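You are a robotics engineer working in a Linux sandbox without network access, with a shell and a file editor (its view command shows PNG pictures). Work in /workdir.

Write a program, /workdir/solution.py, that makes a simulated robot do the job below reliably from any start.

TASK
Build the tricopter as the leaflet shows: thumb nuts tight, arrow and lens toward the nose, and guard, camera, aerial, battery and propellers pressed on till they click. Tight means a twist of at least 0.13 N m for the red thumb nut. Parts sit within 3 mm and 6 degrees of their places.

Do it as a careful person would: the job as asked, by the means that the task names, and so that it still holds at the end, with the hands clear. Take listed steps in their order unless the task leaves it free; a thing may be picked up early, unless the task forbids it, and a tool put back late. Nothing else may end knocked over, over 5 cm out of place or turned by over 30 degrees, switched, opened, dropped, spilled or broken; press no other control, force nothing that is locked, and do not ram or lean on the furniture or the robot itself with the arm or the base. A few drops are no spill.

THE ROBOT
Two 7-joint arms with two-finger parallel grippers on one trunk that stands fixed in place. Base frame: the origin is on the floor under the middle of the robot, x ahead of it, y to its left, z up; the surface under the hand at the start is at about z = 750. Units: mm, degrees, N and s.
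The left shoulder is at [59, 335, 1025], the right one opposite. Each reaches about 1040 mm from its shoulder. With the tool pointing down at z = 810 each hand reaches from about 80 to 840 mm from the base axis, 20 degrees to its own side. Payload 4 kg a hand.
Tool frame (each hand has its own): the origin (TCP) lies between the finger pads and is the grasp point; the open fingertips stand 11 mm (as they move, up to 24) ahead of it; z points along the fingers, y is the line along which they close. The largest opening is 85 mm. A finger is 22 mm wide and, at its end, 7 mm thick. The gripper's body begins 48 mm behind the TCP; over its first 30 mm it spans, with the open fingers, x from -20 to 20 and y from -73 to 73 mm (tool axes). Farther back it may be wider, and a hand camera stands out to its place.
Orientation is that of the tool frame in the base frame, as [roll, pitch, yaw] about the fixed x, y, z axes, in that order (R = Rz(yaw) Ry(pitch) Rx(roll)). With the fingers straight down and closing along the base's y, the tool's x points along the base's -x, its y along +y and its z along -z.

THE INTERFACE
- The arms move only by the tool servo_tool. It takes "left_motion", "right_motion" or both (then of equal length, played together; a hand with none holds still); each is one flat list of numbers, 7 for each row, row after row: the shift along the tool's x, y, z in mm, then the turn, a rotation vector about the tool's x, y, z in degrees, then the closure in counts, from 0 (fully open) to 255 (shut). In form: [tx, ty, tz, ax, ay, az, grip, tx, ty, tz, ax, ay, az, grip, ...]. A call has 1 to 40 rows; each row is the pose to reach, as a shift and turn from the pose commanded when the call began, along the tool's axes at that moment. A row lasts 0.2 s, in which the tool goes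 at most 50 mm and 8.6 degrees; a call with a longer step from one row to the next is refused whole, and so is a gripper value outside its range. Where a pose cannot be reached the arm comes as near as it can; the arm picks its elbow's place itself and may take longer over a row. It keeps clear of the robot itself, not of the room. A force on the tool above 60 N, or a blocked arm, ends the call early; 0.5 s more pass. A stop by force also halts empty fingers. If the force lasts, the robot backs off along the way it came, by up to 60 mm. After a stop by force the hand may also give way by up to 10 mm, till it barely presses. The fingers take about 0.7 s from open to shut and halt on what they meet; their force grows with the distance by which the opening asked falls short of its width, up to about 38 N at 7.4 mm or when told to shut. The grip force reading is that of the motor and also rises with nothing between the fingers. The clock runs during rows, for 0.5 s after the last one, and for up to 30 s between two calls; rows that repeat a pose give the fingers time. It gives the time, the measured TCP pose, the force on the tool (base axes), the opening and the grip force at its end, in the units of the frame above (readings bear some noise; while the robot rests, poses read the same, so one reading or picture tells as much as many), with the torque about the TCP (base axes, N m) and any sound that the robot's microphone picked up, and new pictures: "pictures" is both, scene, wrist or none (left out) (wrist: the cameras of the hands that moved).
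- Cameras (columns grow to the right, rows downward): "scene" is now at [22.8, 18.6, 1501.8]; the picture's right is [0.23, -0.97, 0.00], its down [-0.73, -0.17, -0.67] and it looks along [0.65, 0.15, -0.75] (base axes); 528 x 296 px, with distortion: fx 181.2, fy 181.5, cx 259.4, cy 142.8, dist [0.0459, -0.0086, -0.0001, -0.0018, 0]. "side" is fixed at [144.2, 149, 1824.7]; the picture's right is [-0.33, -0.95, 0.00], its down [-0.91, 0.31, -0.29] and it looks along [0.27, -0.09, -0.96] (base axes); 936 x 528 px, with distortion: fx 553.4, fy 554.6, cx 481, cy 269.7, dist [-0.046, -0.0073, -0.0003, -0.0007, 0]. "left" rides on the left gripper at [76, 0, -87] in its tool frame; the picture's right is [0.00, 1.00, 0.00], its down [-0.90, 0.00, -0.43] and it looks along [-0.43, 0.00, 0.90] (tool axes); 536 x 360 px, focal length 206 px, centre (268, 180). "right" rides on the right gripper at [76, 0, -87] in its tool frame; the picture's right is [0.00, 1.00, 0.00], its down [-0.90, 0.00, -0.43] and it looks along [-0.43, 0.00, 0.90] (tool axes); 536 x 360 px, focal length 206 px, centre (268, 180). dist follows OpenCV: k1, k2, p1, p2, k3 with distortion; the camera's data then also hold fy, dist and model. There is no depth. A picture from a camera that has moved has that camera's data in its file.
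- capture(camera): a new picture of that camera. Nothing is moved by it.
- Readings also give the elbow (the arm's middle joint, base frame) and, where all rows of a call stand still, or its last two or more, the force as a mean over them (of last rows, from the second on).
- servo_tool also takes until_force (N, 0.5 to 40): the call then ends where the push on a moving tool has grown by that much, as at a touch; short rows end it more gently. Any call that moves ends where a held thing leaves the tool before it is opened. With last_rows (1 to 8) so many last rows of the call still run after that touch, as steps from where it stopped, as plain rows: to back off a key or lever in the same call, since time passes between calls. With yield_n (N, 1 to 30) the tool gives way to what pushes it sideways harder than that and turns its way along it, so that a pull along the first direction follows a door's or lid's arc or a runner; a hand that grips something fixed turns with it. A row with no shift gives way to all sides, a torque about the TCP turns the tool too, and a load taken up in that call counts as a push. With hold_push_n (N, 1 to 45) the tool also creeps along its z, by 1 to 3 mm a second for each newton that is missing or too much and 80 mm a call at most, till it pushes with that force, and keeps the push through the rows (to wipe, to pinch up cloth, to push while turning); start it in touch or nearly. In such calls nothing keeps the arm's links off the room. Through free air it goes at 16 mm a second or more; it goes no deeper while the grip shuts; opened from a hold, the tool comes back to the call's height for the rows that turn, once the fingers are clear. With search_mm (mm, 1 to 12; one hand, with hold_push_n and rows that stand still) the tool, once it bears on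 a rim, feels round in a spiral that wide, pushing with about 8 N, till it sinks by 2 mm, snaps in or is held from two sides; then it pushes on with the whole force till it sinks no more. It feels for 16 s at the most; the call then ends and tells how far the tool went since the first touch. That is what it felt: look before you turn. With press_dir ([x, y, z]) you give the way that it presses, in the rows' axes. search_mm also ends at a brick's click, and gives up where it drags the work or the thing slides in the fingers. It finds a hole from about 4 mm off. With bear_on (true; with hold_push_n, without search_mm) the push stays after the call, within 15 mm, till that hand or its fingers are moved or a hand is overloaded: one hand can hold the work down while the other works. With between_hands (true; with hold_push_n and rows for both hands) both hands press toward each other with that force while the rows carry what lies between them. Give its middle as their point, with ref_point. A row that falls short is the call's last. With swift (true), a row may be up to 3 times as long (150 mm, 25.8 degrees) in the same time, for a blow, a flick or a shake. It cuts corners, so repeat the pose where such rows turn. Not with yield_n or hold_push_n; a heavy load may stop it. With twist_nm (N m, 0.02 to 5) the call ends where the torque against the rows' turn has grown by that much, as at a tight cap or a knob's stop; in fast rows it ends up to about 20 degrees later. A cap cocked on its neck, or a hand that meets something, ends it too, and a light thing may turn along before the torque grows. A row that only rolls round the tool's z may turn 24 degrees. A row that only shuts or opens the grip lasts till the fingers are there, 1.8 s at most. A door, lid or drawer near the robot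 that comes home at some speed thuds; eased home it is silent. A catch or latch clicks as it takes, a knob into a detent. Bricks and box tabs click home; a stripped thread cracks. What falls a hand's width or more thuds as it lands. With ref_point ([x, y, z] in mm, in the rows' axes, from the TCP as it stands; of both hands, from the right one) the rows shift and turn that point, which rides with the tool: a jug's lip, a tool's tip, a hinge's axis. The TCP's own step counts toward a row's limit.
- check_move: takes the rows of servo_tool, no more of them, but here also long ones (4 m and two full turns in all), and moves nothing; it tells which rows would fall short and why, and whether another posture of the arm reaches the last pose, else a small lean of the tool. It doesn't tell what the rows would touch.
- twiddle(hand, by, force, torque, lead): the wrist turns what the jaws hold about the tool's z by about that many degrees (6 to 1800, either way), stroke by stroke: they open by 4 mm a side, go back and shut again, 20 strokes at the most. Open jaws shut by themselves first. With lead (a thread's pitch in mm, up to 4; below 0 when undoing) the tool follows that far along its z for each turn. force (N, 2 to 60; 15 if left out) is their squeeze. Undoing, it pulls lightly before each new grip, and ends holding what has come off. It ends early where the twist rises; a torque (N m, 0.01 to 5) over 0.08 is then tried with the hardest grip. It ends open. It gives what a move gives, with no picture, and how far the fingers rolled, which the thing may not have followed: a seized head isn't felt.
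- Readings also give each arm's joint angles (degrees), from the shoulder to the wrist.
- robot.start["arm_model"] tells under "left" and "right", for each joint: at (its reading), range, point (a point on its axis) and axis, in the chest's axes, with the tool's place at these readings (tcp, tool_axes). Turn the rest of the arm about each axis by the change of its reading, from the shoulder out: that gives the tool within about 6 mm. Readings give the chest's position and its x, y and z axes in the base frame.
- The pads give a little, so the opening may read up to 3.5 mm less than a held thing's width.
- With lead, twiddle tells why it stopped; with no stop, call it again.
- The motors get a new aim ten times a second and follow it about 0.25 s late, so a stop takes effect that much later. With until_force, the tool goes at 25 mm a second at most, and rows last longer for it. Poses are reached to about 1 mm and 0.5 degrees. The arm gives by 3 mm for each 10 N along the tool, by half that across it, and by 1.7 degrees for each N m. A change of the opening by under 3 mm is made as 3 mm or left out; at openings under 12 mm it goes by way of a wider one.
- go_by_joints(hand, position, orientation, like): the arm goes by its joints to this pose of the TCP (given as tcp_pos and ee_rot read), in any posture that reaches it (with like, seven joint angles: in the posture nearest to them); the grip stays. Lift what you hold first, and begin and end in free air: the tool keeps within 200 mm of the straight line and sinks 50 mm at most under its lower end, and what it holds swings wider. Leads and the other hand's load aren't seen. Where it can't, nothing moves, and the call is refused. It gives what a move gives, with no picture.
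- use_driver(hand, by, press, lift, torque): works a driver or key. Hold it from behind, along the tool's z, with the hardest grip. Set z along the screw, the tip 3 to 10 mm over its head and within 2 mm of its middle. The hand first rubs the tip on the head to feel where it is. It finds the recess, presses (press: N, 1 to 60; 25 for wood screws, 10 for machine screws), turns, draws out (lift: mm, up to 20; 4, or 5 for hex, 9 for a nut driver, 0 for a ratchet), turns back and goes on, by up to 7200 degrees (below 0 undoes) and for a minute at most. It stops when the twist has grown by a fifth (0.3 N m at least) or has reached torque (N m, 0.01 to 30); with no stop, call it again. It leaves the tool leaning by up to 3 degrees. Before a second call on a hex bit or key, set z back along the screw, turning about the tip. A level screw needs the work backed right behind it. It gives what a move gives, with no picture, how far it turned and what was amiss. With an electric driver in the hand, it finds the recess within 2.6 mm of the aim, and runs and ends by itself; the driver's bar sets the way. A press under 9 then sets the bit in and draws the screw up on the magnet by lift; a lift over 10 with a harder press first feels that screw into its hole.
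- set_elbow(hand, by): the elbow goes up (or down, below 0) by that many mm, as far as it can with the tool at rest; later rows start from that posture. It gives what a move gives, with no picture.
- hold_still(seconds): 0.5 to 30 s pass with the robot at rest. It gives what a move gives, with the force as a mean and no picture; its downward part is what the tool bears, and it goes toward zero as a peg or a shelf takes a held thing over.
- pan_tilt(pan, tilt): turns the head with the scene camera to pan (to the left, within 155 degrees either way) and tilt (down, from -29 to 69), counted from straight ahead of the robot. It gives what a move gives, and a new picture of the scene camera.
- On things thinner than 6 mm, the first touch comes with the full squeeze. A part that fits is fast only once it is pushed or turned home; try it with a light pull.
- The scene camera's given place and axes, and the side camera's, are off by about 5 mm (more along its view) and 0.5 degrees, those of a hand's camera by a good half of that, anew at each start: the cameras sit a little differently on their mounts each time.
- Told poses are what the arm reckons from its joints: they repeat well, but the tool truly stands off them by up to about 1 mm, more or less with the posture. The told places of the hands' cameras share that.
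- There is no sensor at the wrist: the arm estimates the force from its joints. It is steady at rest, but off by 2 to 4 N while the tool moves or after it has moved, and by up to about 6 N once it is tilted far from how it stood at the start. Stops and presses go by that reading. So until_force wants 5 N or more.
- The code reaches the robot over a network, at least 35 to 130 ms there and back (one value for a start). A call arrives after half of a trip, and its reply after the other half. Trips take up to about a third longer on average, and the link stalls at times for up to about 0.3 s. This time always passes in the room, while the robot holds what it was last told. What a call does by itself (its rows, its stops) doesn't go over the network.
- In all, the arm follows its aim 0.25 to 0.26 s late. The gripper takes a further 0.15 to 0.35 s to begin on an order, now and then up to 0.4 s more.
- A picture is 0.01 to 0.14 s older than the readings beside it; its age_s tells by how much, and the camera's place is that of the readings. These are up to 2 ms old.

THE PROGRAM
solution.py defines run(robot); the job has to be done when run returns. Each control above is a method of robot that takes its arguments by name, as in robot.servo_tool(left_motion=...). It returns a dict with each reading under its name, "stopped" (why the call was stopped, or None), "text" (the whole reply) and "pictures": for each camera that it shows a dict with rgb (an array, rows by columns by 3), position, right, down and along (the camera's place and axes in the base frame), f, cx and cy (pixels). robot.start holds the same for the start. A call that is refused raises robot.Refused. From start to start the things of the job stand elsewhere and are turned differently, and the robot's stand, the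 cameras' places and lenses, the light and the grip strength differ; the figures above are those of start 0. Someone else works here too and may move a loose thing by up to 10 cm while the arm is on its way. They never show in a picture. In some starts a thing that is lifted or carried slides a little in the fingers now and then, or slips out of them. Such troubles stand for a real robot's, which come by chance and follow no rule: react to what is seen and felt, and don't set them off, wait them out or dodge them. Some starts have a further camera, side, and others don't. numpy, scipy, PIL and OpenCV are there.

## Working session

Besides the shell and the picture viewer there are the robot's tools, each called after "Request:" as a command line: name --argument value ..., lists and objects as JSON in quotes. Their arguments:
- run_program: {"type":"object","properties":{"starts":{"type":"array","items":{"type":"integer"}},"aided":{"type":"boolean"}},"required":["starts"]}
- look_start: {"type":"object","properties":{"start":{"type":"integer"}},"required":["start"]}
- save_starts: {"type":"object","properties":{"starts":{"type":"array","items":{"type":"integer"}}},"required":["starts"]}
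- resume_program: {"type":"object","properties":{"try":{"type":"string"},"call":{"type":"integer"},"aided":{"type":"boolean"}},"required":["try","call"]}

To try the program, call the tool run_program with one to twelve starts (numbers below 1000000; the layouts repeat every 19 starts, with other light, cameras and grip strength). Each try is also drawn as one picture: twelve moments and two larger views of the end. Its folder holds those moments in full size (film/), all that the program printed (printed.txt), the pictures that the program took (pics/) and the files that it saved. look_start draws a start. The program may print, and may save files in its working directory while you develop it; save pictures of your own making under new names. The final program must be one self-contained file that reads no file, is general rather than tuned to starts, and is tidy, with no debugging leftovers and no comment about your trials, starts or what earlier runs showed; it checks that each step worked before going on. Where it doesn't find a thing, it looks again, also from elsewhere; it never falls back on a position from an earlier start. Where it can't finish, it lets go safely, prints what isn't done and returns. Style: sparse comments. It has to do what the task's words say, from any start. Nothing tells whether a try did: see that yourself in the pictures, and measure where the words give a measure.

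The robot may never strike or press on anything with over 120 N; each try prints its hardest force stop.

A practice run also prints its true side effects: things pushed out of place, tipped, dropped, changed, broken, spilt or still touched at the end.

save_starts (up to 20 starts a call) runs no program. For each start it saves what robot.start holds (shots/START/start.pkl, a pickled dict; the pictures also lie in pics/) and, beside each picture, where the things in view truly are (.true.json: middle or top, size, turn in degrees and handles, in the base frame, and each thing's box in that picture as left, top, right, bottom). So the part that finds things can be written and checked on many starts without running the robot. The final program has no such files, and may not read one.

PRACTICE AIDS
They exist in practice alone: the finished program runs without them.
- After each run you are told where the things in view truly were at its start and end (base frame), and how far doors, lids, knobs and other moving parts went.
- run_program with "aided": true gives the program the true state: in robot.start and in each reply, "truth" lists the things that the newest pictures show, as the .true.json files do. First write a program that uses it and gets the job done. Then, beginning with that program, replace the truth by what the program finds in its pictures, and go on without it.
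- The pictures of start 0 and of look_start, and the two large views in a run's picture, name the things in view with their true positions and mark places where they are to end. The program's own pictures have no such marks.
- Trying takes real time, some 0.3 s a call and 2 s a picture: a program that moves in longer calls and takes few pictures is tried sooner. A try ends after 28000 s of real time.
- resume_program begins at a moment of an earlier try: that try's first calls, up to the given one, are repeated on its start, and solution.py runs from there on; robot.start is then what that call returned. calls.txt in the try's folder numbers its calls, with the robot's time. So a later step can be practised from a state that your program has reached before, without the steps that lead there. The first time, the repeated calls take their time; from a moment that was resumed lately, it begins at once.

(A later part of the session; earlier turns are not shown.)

```bash
cd /workdir && cat src/g_plan.py src/h_bench.py
```

```text
# ---------------------------------------------------------------- planning

HOVER = 42.0
NUT_GRIP = 10.0  # fingertips above a nut's foot, to turn clear of the battery tray
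# Room to the side and below, and what it costs to have less.
MARGINS = ((0.5, 1.0, np.inf), (1.5, 1.3, 1.2), (3, 1.6, 0.6), (5, 1.9, 0.3), (10, 2.2, 0.15))
WRIST = (lifted(rectangle(35, 100, -45, 45), -78, -125), lifted(circle(0, 0, 48), -150, -340))


def surface_points(solids, pitch):
    points = []
    for solid in solids:
        for triangle in solid[ConvexHull(solid).simplices]:
            n = int(norm(triangle - np.roll(triangle, 1, 0)).max() / pitch) + 1
            points.append(np.array([(i, j, n - i - j) for i in range(n + 1) for j in range(n + 1 - i)]) @ triangle / n)
    points = np.vstack(points)
    return points[np.unique(np.rint(points / pitch * 1.3), axis=0, return_index=True)[1]]


@functools.cache
def hand_points(opening):
    """Points all over the fingers, the gripper, its camera and the wrist."""
    solids = gripper(opening).solids
    return np.vstack([*solids, surface_points(solids[:4], 3), surface_points(solids[4:], 8), wrist_points()])


@functools.cache
def wrist_points():
    return surface_points(WRIST, 18)


@functools.cache
def part_points(kind):
    return np.vstack([kind.shape.corners, surface_points(kind.shape.solids, 3)])


class Relief:
    """Heights of all that stands on the table, by the millimetre, grown by each of the margins."""
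    CORNER, SIZE = np.array([100, -750]), (1100, 1500)

    def __init__(self, things, unknown):
        height = np.full(self.SIZE, TABLE, np.float32)
        solids = [apply(T, solid) for shape, T, _ in things for solid in shape.solids]
        for solid in sorted(solids, key=lambda solid: solid[:, 2].max()):
            corners = np.int32(np.rint((solid[:, :2] - self.CORNER)[:, ::-1] * 8))
            cv2.fillConvexPoly(height, cv2.convexHull(corners), float(solid[:, 2].max()), shift=3)
        layers = []
        for side, below, _ in MARGINS:
            disc = norm(grid(*[np.arange(-int(side), int(side) + 1)] * 2)) <= side
            layers.append(cv2.dilate(height, np.uint8(disc)) + below)
        self.height, self.layers = height, np.stack(layers + [np.float32(TABLE + 65 * unknown)], -1)

    def at(self, points):
        cells = np.clip(np.rint(points[..., :2] - self.CORNER).astype(int), 0, np.array(self.SIZE) - 1)
        return self.layers[cells[..., 0], cells[..., 1]]

    def cost(self, points):
        """What it costs to come straight down to these points (or to each set of them)."""
        short = (self.at(points) > points[..., 2:]).any(-2)
        return np.where(short, [cost for _, _, cost in MARGINS] + [0.3], 0).sum(-1)

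    def lack(self, points):
        """How much higher the points must be to pass over everything with room to spare."""
        return (self.at(points)[..., -2:].max(-1) + 12 - points[..., 2]).max()


class Grasps:
    """All ways to grip a kind of part: the tool's poses in the part's frame, the widths, and how poor each is."""

    def __init__(self, kind):
        self.kind, found = kind, []
        for hold in kind.holds:
            x0, x1, z0, z1 = hold.face
            face = grid(np.arange(x0, x1 + 0.1), np.arange(z0 + 0.25, z1, 0.5)).reshape(-1, 3)[:, [0, 2, 1]]
            for pitch in range(-180, 180, 15):
                R = turn(Y * pitch) @ DOWN
                tips = grid(hold.aim + np.arange(-12, 12.1, 3), np.arange(z0 - 6, z1 + 7, 2.0 if pitch else 1.0))
                tips = tips.reshape(-1, 3)[:, [0, 2, 1]]
                across, _, along = np.moveaxis((face - tips[:, None]) @ R, -1, 0)
                contact = ramp(np.minimum(11 - abs(across), -along), 0, 4) * (along > -30)
                total = contact.sum(1) + 1e-9
                firm = total / (min(x1 - x0 + 1, 16) * 2 * min(z1 - z0, 9))
                costs = (2 * ramp(firm, 1, 0) + 0.04 * abs(contact @ face[:, 0] / total - hold.aim)
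                         + 0.06 * abs((contact * across).sum(1) / total) + 0.02 * abs(tips[:, 2] - (z0 + z1) / 2))
                for tip, cost in zip(tips[firm > 0.25], costs[firm > 0.25]):
                    T = hold.frame @ pose(tip - R[:, 2] * finger_reach(hold.width), R)
                    found += [(T @ flat(0, 0, 0, yaw), hold.width, cost) for yaw in (0, 180)[:1 + (kind.period == 360)]]
        self.poses, self.widths, self.costs = map(np.array, zip(*found))

    @functools.cache
    def fits(self, index):
        """Whether the hand touches the part with its pads alone."""
        points = apply(self.poses[index], hand_points(self.widths[index] + 3))
        points = points[norm(points - self.kind.shape.centre) < self.kind.shape.radius + 1]
        return self.kind.shape.distance(np.eye(4), points).min() > 0.8


grasps_of = functools.cache(Grasps)


def pad_corners(widths):
    """The corners of the two fingertips, for each width."""
    corners = np.array([(x, side, y * side) for x in (-11, 0, 11) for side in (-1, 1) for y in (0, 7.5)])
    x, y, z = np.broadcast_arrays(corners[:, 0], corners[:, 1] * widths[:, None] / 2 + corners[:, 2],
                                  finger_reach(widths)[:, None])
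    return np.stack([x, y, z], -1)


class Stand:
    """A part at one place, and what each grasp of it costs there. gap: how far each open finger is off the part."""

    def __init__(self, hands, kind, T, relief, gap, fitting=False):
        self.kind, self.T, self.relief, self.gap = kind, T, relief, gap
        self.grasps, self.known = grasps_of(kind), {}
        turned = T @ kind.turns
        upward = np.einsum('sj,gjk->gsk', turned[:, 2, :3], self.grasps.poses[:, :3, :3])
        tilt = np.degrees(np.arccos(np.clip(-upward[..., 2], -1, 1)))
        g, s = np.nonzero((tilt < 63) & (abs(upward[..., 1]) < 0.12))
        tools = turned[s] @ self.grasps.poses[g]
        pads = np.einsum('nij,npj->npi', tools[:, :3, :3], pad_corners(self.grasps.widths[g])) + tools[:, None, :3, 3]
        tips = relief.cost(pads)
        g, s, tools, pads, tips = (a[np.isfinite(tips)] for a in (g, s, tools, pads, tips))
        own = (tilt[g, s] / 30) ** 2 * (0.8 if fitting else 0.4) + ramp(-tools[:, 2, 0], 0, 0.5) * (0.3 + fitting)
        if fitting and kind is NUT:
            off_axis = norm(tools[:, :2, 3] - T[:2, 3]) + tilt[g, s]
            own[(off_axis > 2) | (pads[:, 0, 2] < T[2, 3] + NUT_GRIP - 0.5)] = np.inf
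        above = tools + pose(Z * HOVER) - np.eye(4)
        self.turned, self.tips = turned, np.full(tilt.shape, np.inf)
        self.tips[g, s] = tips
        self.strain = np.full((len(hands), *tilt.shape), np.inf)
        self.strain[:, g, s] = [np.maximum(hand.strain(tools), hand.strain(above)) + own for hand in hands]
        self.bounds = (self.strain + self.tips).min(-1)

    def room(self, g, s):
        if (g, s) not in self.known:
            width = self.grasps.widths[g]
            points = np.r_[hand_points(width), hand_points(width + 2 * self.gap)]
            self.known[g, s] = self.relief.cost(apply(self.turned[s] @ self.grasps.poses[g], points))
        return self.known[g, s]

    def best(self, h, g, limit):
        """The cost of grasp g for hand h, and the part's pose (of its like ones) that goes with it."""
        best, bounds = (np.inf, None), self.strain[h, g] + self.tips[g]
        for s in np.argsort(bounds):
            if bounds[s] >= min(best[0], limit):
                break
            best = min(best, (self.strain[h, g, s] + self.room(g, s), self.turned[s]), key=lambda item: item[0])
        return best


Move = collections.namedtuple('Move', 'cost hand grasp width start goal')


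def best_move(hands, source, target, extra, limit=12.0):
    """The cheapest way to carry a part from one stand to another; extra is each hand's surcharge."""
    grasps, best = source.grasps, None
    own = grasps.costs + np.array(extra)[:, None]
    bounds = own + source.bounds + target.bounds
    for h, g in zip(*np.unravel_index(np.argsort(bounds, axis=None), bounds.shape)):
        if bounds[h, g] >= limit:
            break
        if not grasps.fits(g):
            continue
        late, goal = target.best(h, g, limit - own[h, g] - source.bounds[h, g])
        early, start = source.best(h, g, limit - own[h, g] - late)
        if own[h, g] + early + late < limit:
            best = Move(own[h, g] + early + late, hands[h], grasps.poses[g], grasps.widths[g], start, goal)
            limit = best.cost - 0.05
    return best


def route(hand, goal, points, relief, step):
    """Poses that take the hand up, across and down, drawn back toward the robot where that is the lower way."""
    best, winding = (np.inf, None), hand.winding(goal)
    for pull in (0, 70, 140, 210):
        ends = [shifted(T, Z * np.clip(relief.lack(apply(T, points)), 0, 90)) for T in (hand.T, goal)]
        bends = [shifted(T, -X * np.clip(T[0, 3] - 420, 0, pull)) for T in ends]
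        legs = [(ends[0], bends[0], 0), (*bends, winding), (bends[1], ends[1], 0)]
        across = np.array([T for a, b, spin in legs for T in glide(a, b, 15, spin)])
        rise = max(0, max(relief.lack(apply(T, points)) for T in across))
        across[:, 2, 3] += rise
        cost = rise + 0.1 * pull + 10 * (hand.posture(across)[0] > 728).sum()
        if cost < best[0]:
            up = [(shifted(a, Z * rise), shifted(b, Z * rise), spin) for a, b, spin in legs]
            best = cost, [(hand.T, up[0][0], 0), *up]
        if best[0] < 0.1 * pull + 7:
            break
    poses = [T for a, b, spin in best[1] if abs(a - b).max() > 0.02 or abs(spin) > 180 for T in glide(a, b, step, spin)]
    return poses + glide(best[1][-1][1], goal, 12)


def clutter(views, things):
    """Where no view shows the bare table, nor a known thing."""
    points = grid(*(np.arange(2, size, 4.0) for size in Relief.SIZE)) + [*Relief.CORNER, TABLE]
    known = np.uint8(Relief(things, np.zeros(Relief.SIZE)).height[2::4, 2::4] > TABLE)
    bare = cv2.dilate(known, np.ones((11, 11))) > 0
    for view in views:
        pixels = np.float32(view.project(points))
        plain = view.ink_map(INKS.index('table')) * view.mask() * (view.edge_maps().max(0) < 0.4)
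        bare |= (cv2.remap(np.float32(plain), pixels, None, cv2.INTER_LINEAR) > 0.5) & (norm(points - view.eye) < 560)
    unknown = cv2.morphologyEx(np.uint8(~bare), cv2.MORPH_OPEN, np.ones((4, 4)))
    return cv2.resize(unknown, Relief.SIZE[::-1], interpolation=cv2.INTER_NEAREST) > 0


def free_spots(relief, unknown, kind, near):
    """A few places with room for a part, in easy reach of both hands."""
    room = cv2.distanceTransform(np.uint8((relief.height <= TABLE) & ~unknown), cv2.DIST_L2, 5)[::10, ::10]
    spots = grid(*(np.arange(0, size, 10.0) for size in Relief.SIZE)) + [*Relief.CORNER, TABLE]
    away = norm(((spots - [500, 0, TABLE]) * [1.5, 1, 0]))
    score = np.minimum(room, kind.shape.radius + 40) - 0.2 * np.maximum(away - 150, 0) - 0.02 * norm(spots - near)
    score[room < kind.shape.radius + 8] = -np.inf
    for _ in range(5):
        best = np.unravel_index(score.argmax(), score.shape)
        if np.isfinite(score[best]):
            yield spots[best]
            score[norm(spots - spots[best]) < 70] = -np.inf


# ---------------------------------------------------------------- the bench

class Part:
    def __init__(self, kind, T):
        self.kind, self.T, self.seat = kind, T, None


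class Bench:
    """What stands on the table, as far as the hands have seen it, and their ways over it."""

    def __init__(self, robot):
        self.robot, self.hands = robot, [Hand(robot, name) for name in ('left', 'right')]
        self.frame, self.leaflet, self.blocks, self.parts = None, None, [], []
        self.unknown = np.zeros(Relief.SIZE, bool)

    def fixtures(self):
        return [(shape, T, 1.0) for shape, T in ((FRAME.shape, self.frame), (LEAFLET, self.leaflet),
                                                 *((BLOCK, T) for T in self.blocks)) if T is not None]

    def things(self, *without):
        return self.fixtures() + [(part.kind.shape, part.T, 1.0) for part in self.parts if part not in without]

    def move_frame(self, T):
        for part in self.parts:
            if part.seat:
                part.T = T @ inv(self.frame) @ part.T
        self.frame = T

    def loose(self, kind=None):
        return [part for part in self.parts if not part.seat and kind in (None, part.kind)]

    def relief(self, *without, more=()):
        return Relief(self.things(*without) + list(more), self.unknown)

    def travel(self, hand, goal, held=None, look=False):
        """Up, across and down to goal, with the other hand out of the way."""
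        for other in self.hands:
            if other is not hand and not other.is_at(other.parking, 20, 10):
                self.cross(other, other.parking)
        self.cross(hand, goal, held, look)

    def cross(self, hand, goal, held=None, look=False):
        points = np.r_[hand_points(round(hand.opening)), hand_points(round(85 * (1 - hand.grip / 255)))]
        if held:
            points = np.r_[points, apply(inv(hand.T) @ held.T, part_points(held.kind))]
        poses = route(hand, goal, points, self.relief(held), 25 if held else 40)
        grasp = held and inv(held.T) @ hand.T
        arrived = hand.play(poses + [goal] * (1 + 3 * look), look)
        if held:
            held.T = hand.T @ inv(grasp)
        if not arrived or not hand.is_at(goal, 6, 4):
            raise Trouble(f'the {hand.name} hand fell short on its way ({hand.stopped})')

    def shoot(self, hand, T):
        hand.aim_fingers(85)
        self.travel(hand, T, look=True)
        return *hand.picture(), hand.T

    def vantage(self, hand, point, yaws, distance=160):
        """The easiest pose, with one of these yaws, from which the hand's camera has the point in plain sight."""
        relief, options = self.relief(), []
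        for yaw, tilt in itertools.product(yaws, (0, -15, 15, -30, 30)):
            R = pointing(yaw, tilt)
            T = pose(point - R @ (MOUNT[:3, 3] + distance * unit([-0.36, 0, 1])), R)
            lack = max(0, relief.lack(apply(T, hand_points(85))))
            options.append((hand.strain(shifted(T, Z * lack)) + abs(tilt) / 20 + lack / 20, shifted(T, Z * lack)))
        return min(options, key=lambda option: option[0])

    def survey(self):
        """Each hand's shots of its side of the table."""
        return {hand: [self.shoot(hand, pose((590, y * hand.side, 923), pointing(90 * hand.side)))
                       for y in (76, 226, 376)] for hand in self.hands}

    def set_up(self, shots):
        """Calibrate the hands' cameras, and find the frame and the leaflet."""
        for hand, own in shots.items():
            pictures = [self.robot.start['pictures'][hand.name]['rgb']] + [rgb for rgb, _, _ in own]
            hand.mount = inv(calibrate([View(rgb, MOUNT, own[0][1]) for rgb in pictures]).T) @ MOUNT
            LOG('rough', drift_of(hand.mount, MOUNT))  #DEV
        views = views_of(shots)
        fits = find(FRAME, views[::3], 1, [], np.array([650, 0, TABLE]), 250)
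        if not fits or fits[0].score < 0.4:
            raise Lost('the frame was not found')
        self.frame = fits[0].T
        self.leaflet = find_leaflet(views, self.frame).T
        for hand in self.hands[::-1]:
            poses = [self.vantage(hand, apply(self.frame, (30, 0, 3)), np.array([0, -20, 20]) + yaw * hand.side)
                     for yaw in (90, 0, -90)]
            close = [self.shoot(hand, T) for cost, T in poses if np.isfinite(cost)]
            hand.mount, hand.frame = calibrate_finely(close, hand.mount, self.frame)
            self.frame = hand.frame

    def take_stock(self):
        shots = self.survey()
        if self.frame is None:
            self.set_up(shots)
        views, middle = views_of(shots), np.array([600, 0, TABLE])
        self.parts = [part for part in self.parts if part.seat]
        for kind in KINDS:
            count = kind.count - sum(part.kind is kind for part in self.parts)
            if count:
                self.parts += [Part(kind, fit.T) for fit in find(kind, views, count, self.things(), middle, 560)]
        for board in self.loose(BOARD):
            if not self.blocks and board.T[2, 3] > TABLE + 5:
                self.blocks.append(flat(*board.T[:2, 3], TABLE))
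        self.unknown = clutter(views, self.things())


def views_of(shots):
    return [View(rgb, T @ hand.mount, lens, [(gripper(85), T, 2.0)]) for hand in shots for rgb, lens, T in shots[hand]]
```

```bash
cd /workdir && cat src/i_job.py hooks.py devopts.py vm.py dev.py t11.py
```

```text
# ---------------------------------------------------------------- the job

IN_HAND = (1.5, 0.3, 1.0, 0.5, 3, 0.5)
SEATED = (2, 2, 0.6, 0.2, 0.2, 2)


class Job(Bench):
    def __init__(self, robot):
        super().__init__(robot)
        self.busy = None

    # ---- choosing

    def filled(self, seat):
        return next((part for part in self.parts if part.seat is seat), None)

    def arm_under(self, seat):
        return self.filled(min(STEPS[0], key=lambda other: abs(wrap(yaw_of(other.T) - yaw_of(seat.T)))))

    def place_of(self, seat):
        """Where the part belongs; a propeller goes by its motor arm."""
        arm = seat.kind is PROPELLER and self.arm_under(seat)
        return arm.T @ inv(arm.seat.T) @ seat.T if arm else self.frame @ seat.T

    def to_come(self, before=None):
        """The parts that are yet to be fitted (ahead of the step with that seat), as things in their places."""
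        steps = itertools.takewhile(lambda step: not any(seat is before for seat in step), STEPS)
        return [(seat.kind.shape, self.place_of(seat), 1.0) for step in steps for seat in step if not self.filled(seat)]

    def source(self, part, *without):
        return Stand(self.hands, part.kind, part.T, self.relief(part, *without), 4)

    def target(self, seat, *without):
        relief = self.relief(*without, more=self.to_come(seat))
        return Stand(self.hands, seat.kind, self.place_of(seat), relief, 2.5, fitting=True)

    def plan(self, source, target, limit=12.0):
        return best_move(self.hands, source, target, [0.3 * (hand is not self.busy) for hand in self.hands], limit)

    def in_the_way(self, seat):
        """Loose parts that lie where this one is to go, or so near that they could not be taken later."""
        points = apply(self.place_of(seat), part_points(seat.kind))
        points[:, 2] = np.minimum(points[:, 2], TABLE + 6)
        gaps = {part: part.kind.shape.distance(shifted(part.T, Z * (TABLE - part.T[2, 3]) * (part.kind is BOARD)),
                                               points).min() for part in self.loose()}
        return [part for part in sorted(gaps, key=gaps.get) if gaps[part] < (9 if seat.kind is ARM else 2)]

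    def plan_rest(self, part, seat):
        """A move to a free spot from which the part can well be taken to its seat; and the cost of the two."""
        kind, best = part.kind, (np.inf, None)
        source, target = self.source(part), self.target(seat, *self.loose())
        relief = self.relief(part, more=self.to_come())
        fair = 1.5 + sum(share * (stand.bounds + stand.grasps.costs).min() for share, stand in ((0.5, source), (1, target)))
        for spot in free_spots(relief, self.unknown, kind, part.T[:3, 3]):
            for rest in (rest for rest in kind.rests if rest[2, 3] < 5 or rest[2, 2] < 0.9):
                for yaw in range(0, kind.period or 1 if rest[2, 2] > 0.9 else 360, 45):
                    T = flat(0, 0, TABLE, yaw_of(part.T) + yaw) @ rest
                    middle = Stand(self.hands, kind, shifted(T, (spot - apply(T, kind.shape.centre)) * (X + Y)), relief, 4)
                    second = best_move(self.hands, middle, target, (0, 0), min(12, best[0]))
                    first = second and self.plan(source, middle, min(12, 2 * (best[0] - second.cost)))
                    if first:
                        best = 0.5 * first.cost + second.cost, first
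                    if best[0] < fair:
                        return best
        return best

    def advance(self, seats):
        """One move toward filling the seats: fit a part, or first put one where it is better placed."""
        kind, options = seats[0].kind, []
        parts = self.loose(kind)
        if not parts:
            raise Lost(f'no {kind.name} in sight')
        sources = [self.source(part) for part in parts]
        for seat in seats:
            blocking, target = self.in_the_way(seat), self.target(seat, *self.in_the_way(seat))
            for part, source in zip(parts, sources):
                move, others = self.plan(source, target), [other for other in blocking if other is not part]
                options.append(((move.cost if move else 12) + 3 * len(others), move, part, seat, others, target))
        _, move, part, seat, others, target = min(options, key=lambda option: option[0])
        for other in others:
            return self.put_aside(other)
        if not move or move.cost > (target.bounds + target.grasps.costs).min() + 3:
            cost, aside = self.plan_rest(part, seat)
            if aside and (not move or cost + 1.5 < move.cost):
                return self.shift(part, aside)
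        if not move:
            raise Trouble(f'no way to take the {kind.name}')
        if self.fetch(part, move):
            self.fit(part, move, seat)

    def put_aside(self, part):
        seat = next(seat for step in STEPS for seat in step if seat.kind is part.kind and not self.filled(seat))
        _, move = self.plan_rest(part, seat)
        if not move:
            raise Trouble(f'no way to move the {part.kind.name} aside')
        self.shift(part, move)

    # ---- taking

    def relocate(self, part, view):
        """Find the part again in a close view."""
        kind, others = part.kind, self.things(part)
        spot = apply(part.T, kind.anchor)
        fits = [refine(kind.shape, part.T, [view], LYING, others)]
        if fits[0].score < 0.7 or kind in (PLATE, CAMERA):
            fits += fits_at(view, kind, spot, others)
        if max(fit.score for fit in fits) < 0.55:
            fits += find(kind, [view], 1, others, spot, 130)
        best = max(fits, key=lambda fit: fit.score + 0.05 * (fit is fits[0]))
        LOG('relocate', kind.name, [round(f.score, 2) for f in fits], 'moved', best.T[:3, 3] - part.T[:3, 3], round(wrap(yaw_of(best.T) - yaw_of(part.T)), 1), 'z', round(best.T[2, 3], 2))  #DEV
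        SHOW('pick', view, [(kind.shape, best.T)], others)  #DEV
        if best.score < 0.4:
            raise Lost(f'the {kind.name} is not where it was')
        part.T = best.T

    def fetch(self, part, move):
        """Take the part; False if a close look shows that it calls for a new plan."""
        hand, before = move.hand, part.T
        LOG('fetch', part.kind.name, hand.name, 'cost', round(move.cost, 1), 'tip', apply(move.grasp, [0, 0, finger_reach(move.width)]), 'at', part.T[:3, 3])  #DEV
        self.busy = hand
        hand.aim_fingers(move.width + 8)
        self.travel(hand, shifted(move.start @ move.grasp, Z * HOVER), look=True)
        self.relocate(part, hand.view())
        if not alike(part.kind, before, part.T, 4, 8):
            return False
        part.T = part.T @ inv(before) @ move.start
        goal = part.T @ move.grasp
        hand.go(shifted(goal, Z * (HOVER - 8)), 8, rest=0)
        if not hand.go(goal, 5, until_force=9):
            hand.go(shifted(goal, Z * HOVER))
            raise Trouble(f'the fingers met something by the {part.kind.name}')
        LOG(' down: err', hand.T[:3, 3] - goal[:3, 3], 'f', hand.force)  #DEV
        hand.set_fingers(move.width - 4 if part.kind is SLEEVE else 0, look=True)
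        LOG(' shut: op', hand.opening, 'of', move.width, 'err', hand.T[:3, 3] - goal[:3, 3], 'f', hand.force, hand.reply[hand.name + '_gripper_force'])  #DEV
        if not -3.8 < hand.opening - move.width < 1.5:
            self.let_go(hand, move.width + 8)
            raise Trouble(f'missed the {part.kind.name}')
        self.check_hold(hand, part, inv(hand.T) @ part.T, (1.5, 0.3, 0.3, 0.3, 0.3, 0.5))
        return True

    def check_hold(self, hand, part, held, slack=IN_HAND):
        """See how the part sits in the fingers; held is its likely pose in the tool's frame."""
        view = hand.view(np.eye(4))
        fit = refine(part.kind.shape, held, [view], slack)
        LOG(' hold', round(fit.edges, 2), round(fit.colour, 2), fit.count, drift_of(fit.T, held), 'op', hand.opening)  #DEV
        SHOW('hold', view, [(part.kind.shape, fit.T)])  #DEV
        held = toward(held, fit)
        part.T = hand.T @ held
        return held

    def let_go(self, hand, opening):
        hand.set_fingers(opening)
        hand.rise(HOVER, 8, look=True)

    # ---- putting

    def shift(self, part, move):
        if self.fetch(part, move):
            hand, held = move.hand, inv(move.hand.T) @ part.T
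            self.travel(hand, shifted(move.goal @ inv(held), Z * 20), part, look=True)
            held = self.check_hold(hand, part, held)
            hand.go(move.goal @ inv(held), 2.5, until_force=7)
            LOG(' set down', hand.T @ held[:, 3] - move.goal[:, 3], hand.stopped, hand.force)  #DEV
            part.T = move.goal
            self.let_go(hand, move.width + 8)
            self.relocate(part, hand.view())

    def locate(self, hand, seat, held):
        """Fit what is built so far, or the motor arm that a propeller goes on, to the hand's view."""
        view = hand.view()
        if seat.kind is PROPELLER:
            arm = self.arm_under(seat)
            fit = refine(ARM.shape, arm.T, [view], (1, 1, 0.5, 0.2, 0.2, 1), self.things(arm))
            LOG(' arm', round(fit.edges, 2), fit.count, drift_of(fit.T, arm.T), fit.spread)  #DEV
            SHOW('arm', view, [(ARM.shape, fit.T), (held.kind.shape, held.T)], self.things(arm, held))  #DEV
            arm.T = toward(arm.T, fit)
            return
        built, firm = Shape(), [part for part in self.parts if part.seat and part.kind not in (ARM, PROPELLER)]
        built.add(FRAME.shape, np.eye(4))
        for part in firm:
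            built.add(part.kind.shape, inv(self.frame) @ part.T)
        fit = refine(built.done(), self.frame, [view], (1, 1, 0.5, 0.2, 0.2, 0.7), self.things(*firm)[1:], (3, 2, 1.5, 1.5),
                     flat(*self.frame[:2, 3], TABLE, yaw_of(self.frame)))
        LOG(' frame', round(fit.edges, 2), fit.count, drift_of(fit.T, self.frame), fit.spread[[0, 1, 2, 5]])  #DEV
        SHOW('frame', view, [(built, fit.T), (held.kind.shape, held.T)], self.things(held, *firm)[1:])  #DEV
        T = toward(self.frame, fit)
        hand.frame = flat(*T[:3, 3], yaw_of(T))
        self.move_frame(hand.frame)

    def fit(self, part, move, seat):
        hand, held = move.hand, inv(move.hand.T) @ part.T
        turned = inv(self.place_of(seat)) @ move.goal
        turned = flat(0, 0, 0, yaw_of(turned))
        self.move_frame(hand.frame)
        goal = lambda height: shifted(self.place_of(seat) @ turned @ inv(held), Z * height)
        self.travel(hand, goal(seat.entry + 12), part, look=True)
        for _ in range(2):
            held = self.check_hold(hand, part, held)
            self.locate(hand, seat, part)
            LOG(' off', goal(seat.entry + 12)[:3, 3] - hand.T[:3, 3], turn_of(goal(0) @ inv(hand.T)))  #DEV
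            if hand.is_at(goal(seat.entry + 12), 1.0, 1.0):
                break
            hand.go(goal(seat.entry + 12), 3, rest=2, look=True)
        hand.go(goal(seat.entry + 4), 4)
        hand.go(goal(-1.5), 1.5, until_force=7)
        height = lambda: round(hand.T[2, 3] - goal(0)[2, 3], 2)
        LOG(' insert', seat.name, 'err', hand.T[:3, 3] - goal(0)[:3, 3], hand.force, hand.stopped, SAY(hand))  #DEV
        if seat.click or height() > 3 + 4 * (seat.kind is NUT):
            hand.play([hand.T] * 8, hold_push_n=25 if seat.click else 8, search_mm=3, press_dir=(-hand.T[2, :3]).tolist())
            LOG(' search', 'err', hand.T[:3, 3] - goal(0)[:3, 3], hand.force, hand.stopped, SAY(hand))  #DEV
        if seat.kind is NUT:
            for _ in range(3):
                hand.read(self.robot.twiddle(hand=hand.name, by=1440, force=15, torque=0.2, lead=0.8))
                LOG(' twiddle', 'err', hand.T[:3, 3] - goal(0)[:3, 3], hand.force, hand.stopped, hand.opening, SAY(hand))  #DEV
                if hand.stopped:
                    break
        part.T, part.seat = self.place_of(seat) @ turned, seat
        self.let_go(hand, move.width + 5)
        view = hand.view()
        fit = refine(part.kind.shape, part.T, [view], (1, 1, 3, 2, 2, 2), self.things(part))
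        LOG(' seated', round(fit.edges, 2), round(fit.colour, 2), drift_of(fit.T, part.T), fit.spread[:3])  #DEV
        SHOW('seated', view, [(part.kind.shape, fit.T)], self.things(part))  #DEV

    def build(self):
        if not self.parts:
            self.take_stock()
        for step in STEPS:
            for _ in range(12):
                CHECKPOINT(self)  #DEV
                seats = [seat for seat in step if not self.filled(seat)]
                if not seats:
                    break
                self.advance(seats)


def run(robot):
    job = Job(robot)
    job = RESUME(job)  #DEV
    job.build()


import pickle, glob, os, time, sys, traceback
np.set_printoptions(legacy='1.25', precision=2, suppress=True, linewidth=200)
_S = dict(t=0, n=0, calls=0, job=None, t0=time.time())
exec(open('/workdir/devopts.py').read())
def LOG(*a):
    with open('log.txt', 'a') as f: print(f"[{_S['calls']} {_S['t']:.0f}s]", *a, file=f)
def SAY(hand):
    return ' | '.join(l[:260] for l in hand.reply['text'].split('\n') if not l.startswith(('left_', 'right_', 'chest', 'head', 't:', 'left joints', 'right joints', 'stopped')))[:700]
def SHOW(tag, view, items, others=()):
    sc = 3
    raw = cv2.resize((np.clip(view.rgb / 2, 0, 1) ** 0.7 * 255).astype(np.uint8)[:, :, ::-1], None, fx=sc, fy=sc, interpolation=cv2.INTER_CUBIC)
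    for shape, T in items:
        P, px, n, inks = outline_in(view, shape, T, list(others) + [(s, U, 1) for s, U in items if s is not shape])
        if not len(P): continue
        off, m = find_edges(view, px, n, inks, 1.5)
        for p, o, mm in zip(px, off, m):
            cv2.circle(raw, tuple(np.rint(((p + 0.5) * sc - 0.5) * 16).astype(int)), 14, (0, 255, 0) if mm > 0.2 and abs(o) < 0.8 else (255, 0, 255), -1, cv2.LINE_AA, 4)
    c = view.project(apply(items[-1][1], items[-1][0].centre)); c = np.clip((c + 0.5) * sc, 0, view.size * sc)
    im = np.ascontiguousarray(cv2.getRectSubPix(raw, (600, 480), tuple(np.rint(c) - 0.5))[::-1, ::-1])
    _S['n'] += 1; name = f"v{_S['n']:03d}_{_S['calls']}_{tag}"
    cv2.putText(im, name, (3, 16), 0, 0.6, (0, 255, 255), 1); cv2.imwrite(name + '.jpg', im)
    if OPT.get('dump'):
        pickle.dump(dict(rgb=np.float16(view.rgb), camera=view.camera, lens=view.lens, blockers=[(_name(s), T, m) for s, T, m in view.blockers],
                         items=[(_name(s), T) for s, T in items], others=[(_name(s), T, m) for s, T, m in others]), open(name + '.pkl', 'wb'))
def _name(s):
    for k in (FRAME, *KINDS):
        if k.shape is s: return k.name
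    if s is LEAFLET: return 'leaflet'
    if s is BLOCK: return 'block'
    if len(s.solids) == 11: return float(round(2 * s.solids[0][:, 1].__abs__().min() * 2) / 2)
    return 'frame'
_SEATS = [s for st in STEPS for s in st]
def CHECKPOINT(job):
    st = dict(frame=job.frame, leaflet=job.leaflet, blocks=job.blocks, unknown=np.packbits(job.unknown), calls=_S['calls'],
              parts=[(p.kind.name, p.T, p.seat and p.seat.name, {k: v for k, v in vars(p).items() if k not in ('kind', 'T', 'seat')}) for p in job.parts],
              hands=[(h.mount, h.grip, h.shoulder, h.frame) for h in job.hands])
    key = '%.1f_%.0f_%.0f' % (_S['t'], *_S.get('key', (0, 0)))
    pickle.dump(st, open(f'state_{key}.pkl', 'wb')); LOG('CHECKPOINT', sum(bool(p.seat) for p in job.parts), 'real', round(time.time() - _S['t0']))
    if sum(bool(p.seat) for p in job.parts) >= OPT.get('until', 99): raise SystemExit
def RESUME(job):
    r = job.robot.start
    if r['t'] > 0:
        _S['t'] = r['t']
        fs = [f for f in glob.glob('/workdir/runs/%s/state_*.pkl' % OPT['from'])]
        f = min(fs, key=lambda f: abs(float(os.path.basename(f).split('_')[1]) - r['t']) if 'call' not in OPT else abs(pickle.load(open(f, 'rb'))['calls'] - OPT['call']))
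        st = pickle.load(open(f, 'rb')); _S['calls'] = st['calls']; LOG('resumed', f, r['t'])
        job.frame, job.leaflet, job.blocks = st['frame'], st['leaflet'], st['blocks']
        job.unknown = np.unpackbits(st['unknown'])[:np.prod(Relief.SIZE)].reshape(Relief.SIZE) > 0
        for k, T, seat, extra in st['parts']:
            p = Part(next(x for x in KINDS if x.name == k), T); p.seat = seat and next(s for s in _SEATS if s.name == seat); vars(p).update(extra); job.parts.append(p)
        for h, v in zip(job.hands, st['hands']): h.mount, h.grip, h.shoulder, h.frame = (*v, job.frame)[:4]
    return job
class _Robot:
    def __init__(s, r):
        s.r = r; s.Refused = r.Refused; s.start = dict(r.start)
        if 'arm_model' not in s.start:
            s0 = pickle.load(open('/workdir/shots/0/start.pkl', 'rb'))
            for k in ('arm_model', 'chest position', 'chest axes'): s.start.setdefault(k, s0[k])
    def __getattr__(s, n):
        def call(**kw):
            out = getattr(s.r, n)(**kw); _S['calls'] += 1; _S['t'] = out.get('t', _S['t'])
            with open('replies.txt', 'a') as f: print('==', _S['calls'], n, {k: (len(v) // 7 if k.endswith('motion') else v) for k, v in kw.items()}, '\n' + out['text'], file=f)
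            return out
        return call
_run = run
def run(robot):
    try: _run(_Robot(robot))
    except SystemExit: pass
    except Exception: LOG(traceback.format_exc()); print(traceback.format_exc()[-600:])
OPT=dict(until=99,dump=1)
import sys,glob
from mont import mont
import cv2
d=glob.glob(f'runs/{sys.argv[1]}*')[0];a,b=int(sys.argv[2]),int(sys.argv[3]);tags=sys.argv[4:]
f=[x for x in sorted(glob.glob(d+'/v*.jpg')) if a<=int(x.split('/v')[-1].split('_')[1])<=b and (not tags or x[:-4].split('_')[-1] in tags)]
mont([cv2.imread(x) for x in f[:16]],'/tmp/a.png',4 if len(f)>6 else min(3,len(f)),0.75 if len(f)>6 else 1,flip=False)
import sys,glob,json,pickle,time
from scipy.optimize import least_squares
for _f in sorted(glob.glob('/workdir/src/[a-z]_*.py')): exec(compile(open(_f).read(),_f,'exec'))
import util
from mont import mont
np.set_printoptions(precision=2,suppress=True,linewidth=160)
NOM=pose([76.29,0,-87.14],np.array([[0,-0.90267,-0.43036],[1,0,0],[0,-0.43036,0.90267]]))
def cam_of(c):
    U,_,V=np.linalg.svd(np.stack([c['right'],c['down'],c['along']],1));return pose(c['position'],U@V)
def draw(view,items,sc=3,box=None,others=(),gamma=0.8):
    im=(np.clip(view.rgb/2,0,1)**gamma*255).astype(np.uint8)[:,:,::-1]
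    im=cv2.resize(im,None,fx=sc,fy=sc,interpolation=cv2.INTER_CUBIC)
    for shape,T in items:
        P,px,n,inks=outline_in(view,shape,T,others)
        if not len(P):continue
        off,m=find_edges(view,px,n,inks,1.5)
        for p,o,mm in zip(px,off,m):
            cv2.circle(im,tuple(np.rint(((p+0.5)*sc-0.5)*16).astype(int)),14,(0,255,0) if mm>0.2 and abs(o)<0.8 else (255,0,255),-1,cv2.LINE_AA,4)
    if box is not None:
        c,h=box;c=(np.asarray(c)+0.5)*sc;im=cv2.getRectSubPix(im,(int(2*h*sc),int(2*h*sc)),tuple(np.rint(c)-0.5))
    return im
def geofit(build,params,free,groups,iters=(3,2,1.5,1.5),verbose=True):
    """groups: list of (T, [views], slack); refines the named params together with the poses."""
    params=dict(params);counts=[];orig=Shape.count
    def mk(p,rec=False):
        it=iter(counts)
        def cnt(self,l):
            if rec: counts.append(orig(self,l));return counts[-1]
            return next(it)
        Shape.count=cnt;s=build(**p);Shape.count=orig;return s
    s=mk(params,True);Ts=[g[0] for g in groups];p0=dict(params)
    for reach in iters:
        s=mk(params);D=[(mk({**params,k:params[k]+0.02}).edges-s.edges)/0.02 for k in free]
        rows=[];o=[];m=[];n=len(free)+6*len(groups)
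        for gi,(T0,views,slack) in enumerate(groups):
            T=Ts[gi]
            for v in views:
                P,px,nr,inks,idx=outline_in(v,s,T)
                if not len(P):continue
                off,me=find_edges(v,px,nr,inks,reach)
                gain=np.stack([((v.project(P+0.01*a)-px)*nr).sum(1)/0.01 for a in (X,Y,Z)],1)
                J=np.zeros((len(P),n))
                for k,d in enumerate(D):
                    J[:,k]=((d[idx,:3]@T[:3,:3].T)*gain).sum(1)+d[idx,16]*np.sign(s.edges[idx,16])*norm(gain)
                J[:,len(free)+6*gi:len(free)+6*gi+6]=np.c_[gain,np.radians(np.cross(P-T[:3,3],gain))]
                rows.append(J);o.append(off);m.append(me)
        J=np.vstack(rows);o=np.concatenate(o);m=np.concatenate(m)
        K=np.diag(1/np.r_[np.full(len(free),1.5),np.concatenate([g[2] for g in groups])]**2)
        dr=np.r_[[params[k]-p0[k] for k in free],np.concatenate([np.r_[T[:3,3]-g[0][:3,3],turn_of(T[:3,:3]@g[0][:3,:3].T)] for T,g in zip(Ts,groups)])]
        st=np.zeros(n)
        for w in (reach,reach/2,reach/3,reach/3):
            W=m/(1+((o-J@st)/w)**2)**2;H=J.T@(J*W[:,None])+K;st=np.linalg.solve(H,J.T@(W*o)-K@dr)
        for k,name in enumerate(free):params[name]+=st[k]
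        for gi in range(len(groups)):
            x=st[len(free)+6*gi:][:6];Ts[gi]=pose(Ts[gi][:3,3]+x[:3],turn(x[3:])@Ts[gi][:3,:3])
    sd=np.sqrt(np.diag(np.linalg.inv(H)))*0.5
    if verbose:print(' '.join(f'{k}={params[k]:.2f}({sd[i]:.2f})' for i,k in enumerate(free)),'inl',np.mean((m>0.2)&(abs(o-J@st)<0.7)).round(2))
    return params,Ts
LENS=np.array([206.5,267.5,179.5])
def views0(tag,hand=None):
    M=pickle.load(open('/workdir/mount0.pkl','rb'));out=[]
    for l in util.loadlog('/workdir/runs/004_start0'):
        if l['tag']==tag and hand in(None,l['hand']):
            tool=cam_of(l)@inv(NOM);out.append(View(l['rgb'],tool@M[l['hand']],LENS,[(gripper(85),tool,2.)]))
    return out
def crops(V,P,h,sc,items=(),cols=3,out='/tmp/a.png'):
    ims=[draw(v,items if isinstance(items,(list,tuple)) else items(i),sc,(v.project(np.array(P,float)),h))[::-1,::-1] for i,v in enumerate(V)]
    if out: mont(ims,out,cols,1,flip=False)
    return ims
def survey(st,calibrated=False):
    f=glob.glob(f'/workdir/runs/00[56]_start{st}/survey.pkl')[0];out=[]
    for l in pickle.load(open(f,'rb')):
        c=cam_of(l['pic']);tool=c@inv(NOM)
        v=View(l['pic']['rgb'],c,LENS,[(gripper(85),tool,2.)]);v.hand=l['hand'];v.tool=tool;v.raw=l['pic']['rgb'];out.append(v)
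    return out
def truth(st):
    out={}
    for f in glob.glob(f'/workdir/shots/{st}/pics/*.true.json'):
        d=json.load(open(f));d=d if isinstance(d,list) else d.get('things',d)
        for t in d: out[(t['name'],tuple(t['centre']))]=t
    return list(out.values())
def survey2(st):
    M,F,L=pickle.load(open('/workdir/sv.pkl','rb'))[st];V=survey(st)
    for v in V: v.camera=v.tool@M[v.hand]
    return V,F,L
TN={'motor arm':'motor arm','clamp plate':'clamp plate','thumb nut':'red thumb nut','sleeve':'damper sleeve','board':'flight board','guard':'board guard','aerial':'stub aerial','camera':'small camera','battery':'flight battery','propeller':'green propeller'}
def _shape(n):
    if isinstance(n,float):return gripper(n)
    return {'leaflet':LEAFLET,'block':BLOCK,**{k.name:k.shape for k in (FRAME,*KINDS)}}[n]
def dump(run,n):
    f=glob.glob(f'/workdir/runs/{run}*/v{n:03d}_*.pkl')[0];d=pickle.load(open(f,'rb'))
    v=View(np.zeros((360,536,3)),d['camera'],d['lens'],[(_shape(s),T,m) for s,T,m in d['blockers']]);v.rgb=np.float32(d['rgb'])
    return v,[(_shape(s),T) for s,T in d['items']],[(_shape(s),T,m) for s,T,m in d['others']]
def LOG(*a):pass
def SHOW(*a):pass
exec(open('dev.py').read())
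res=pickle.load(open('found.pkl','rb'));ims=[]
class Rb:
    def __init__(s,st):s.start=pickle.load(open(f'shots/{st}/start.pkl','rb'))
def mk(st):
    V,F,L=survey2(st);j=Job(Rb(st));j.frame,j.leaflet=F,L
    j.parts=[Part(k,T) for k in KINDS for T,_ in res[st,k.name]];j.blocks=[flat(*j.loose(BOARD)[0].T[:2,3],750)]
    j.unknown=clutter(V,j.things());return j
for st in map(int,sys.argv[1:]):
    j=mk(st);log=[];t0=time.time()
    def desc(m):
        a,b=m.start@m.grasp,m.goal@m.grasp
        return f"{m.hand.name[0]}{m.cost:.1f}"+''.join(f"/{np.degrees(np.arcsin(-x[2,0])):.0f}" for x in (a,b) if abs(a[2,0])+abs(b[2,0])>0.1)
    def fetch(p,m): j.busy=m.hand;return True
    def fit(p,m,seat): p.T=m.goal;p.seat=seat;log.append(p.kind.name[:3]+' '+desc(m))
    def shift(p,m): p.T=m.goal;log.append('**SHIFT '+p.kind.name+' '+desc(m)+str(m.goal[:2,3].round()))
    j.fetch,j.fit,j.shift=fetch,fit,shift;CHECKPOINT=lambda j:0
    h0=j.relief().height
    try:j.build()
    except Trouble as e:log.append('!!!!!'+str(e))
    print(st,round(time.time()-t0),', '.join(log),flush=True)
    im=np.dstack([np.clip((h0-750)*8,0,255),np.clip((j.relief().height-750)*8,0,255),j.unknown*120]).astype(np.uint8)[::-1,::-1];ims.append(cv2.resize(im,None,fx=0.4,fy=0.4))
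mont(ims,'/tmp/a.png',3,1,flip=False)
```

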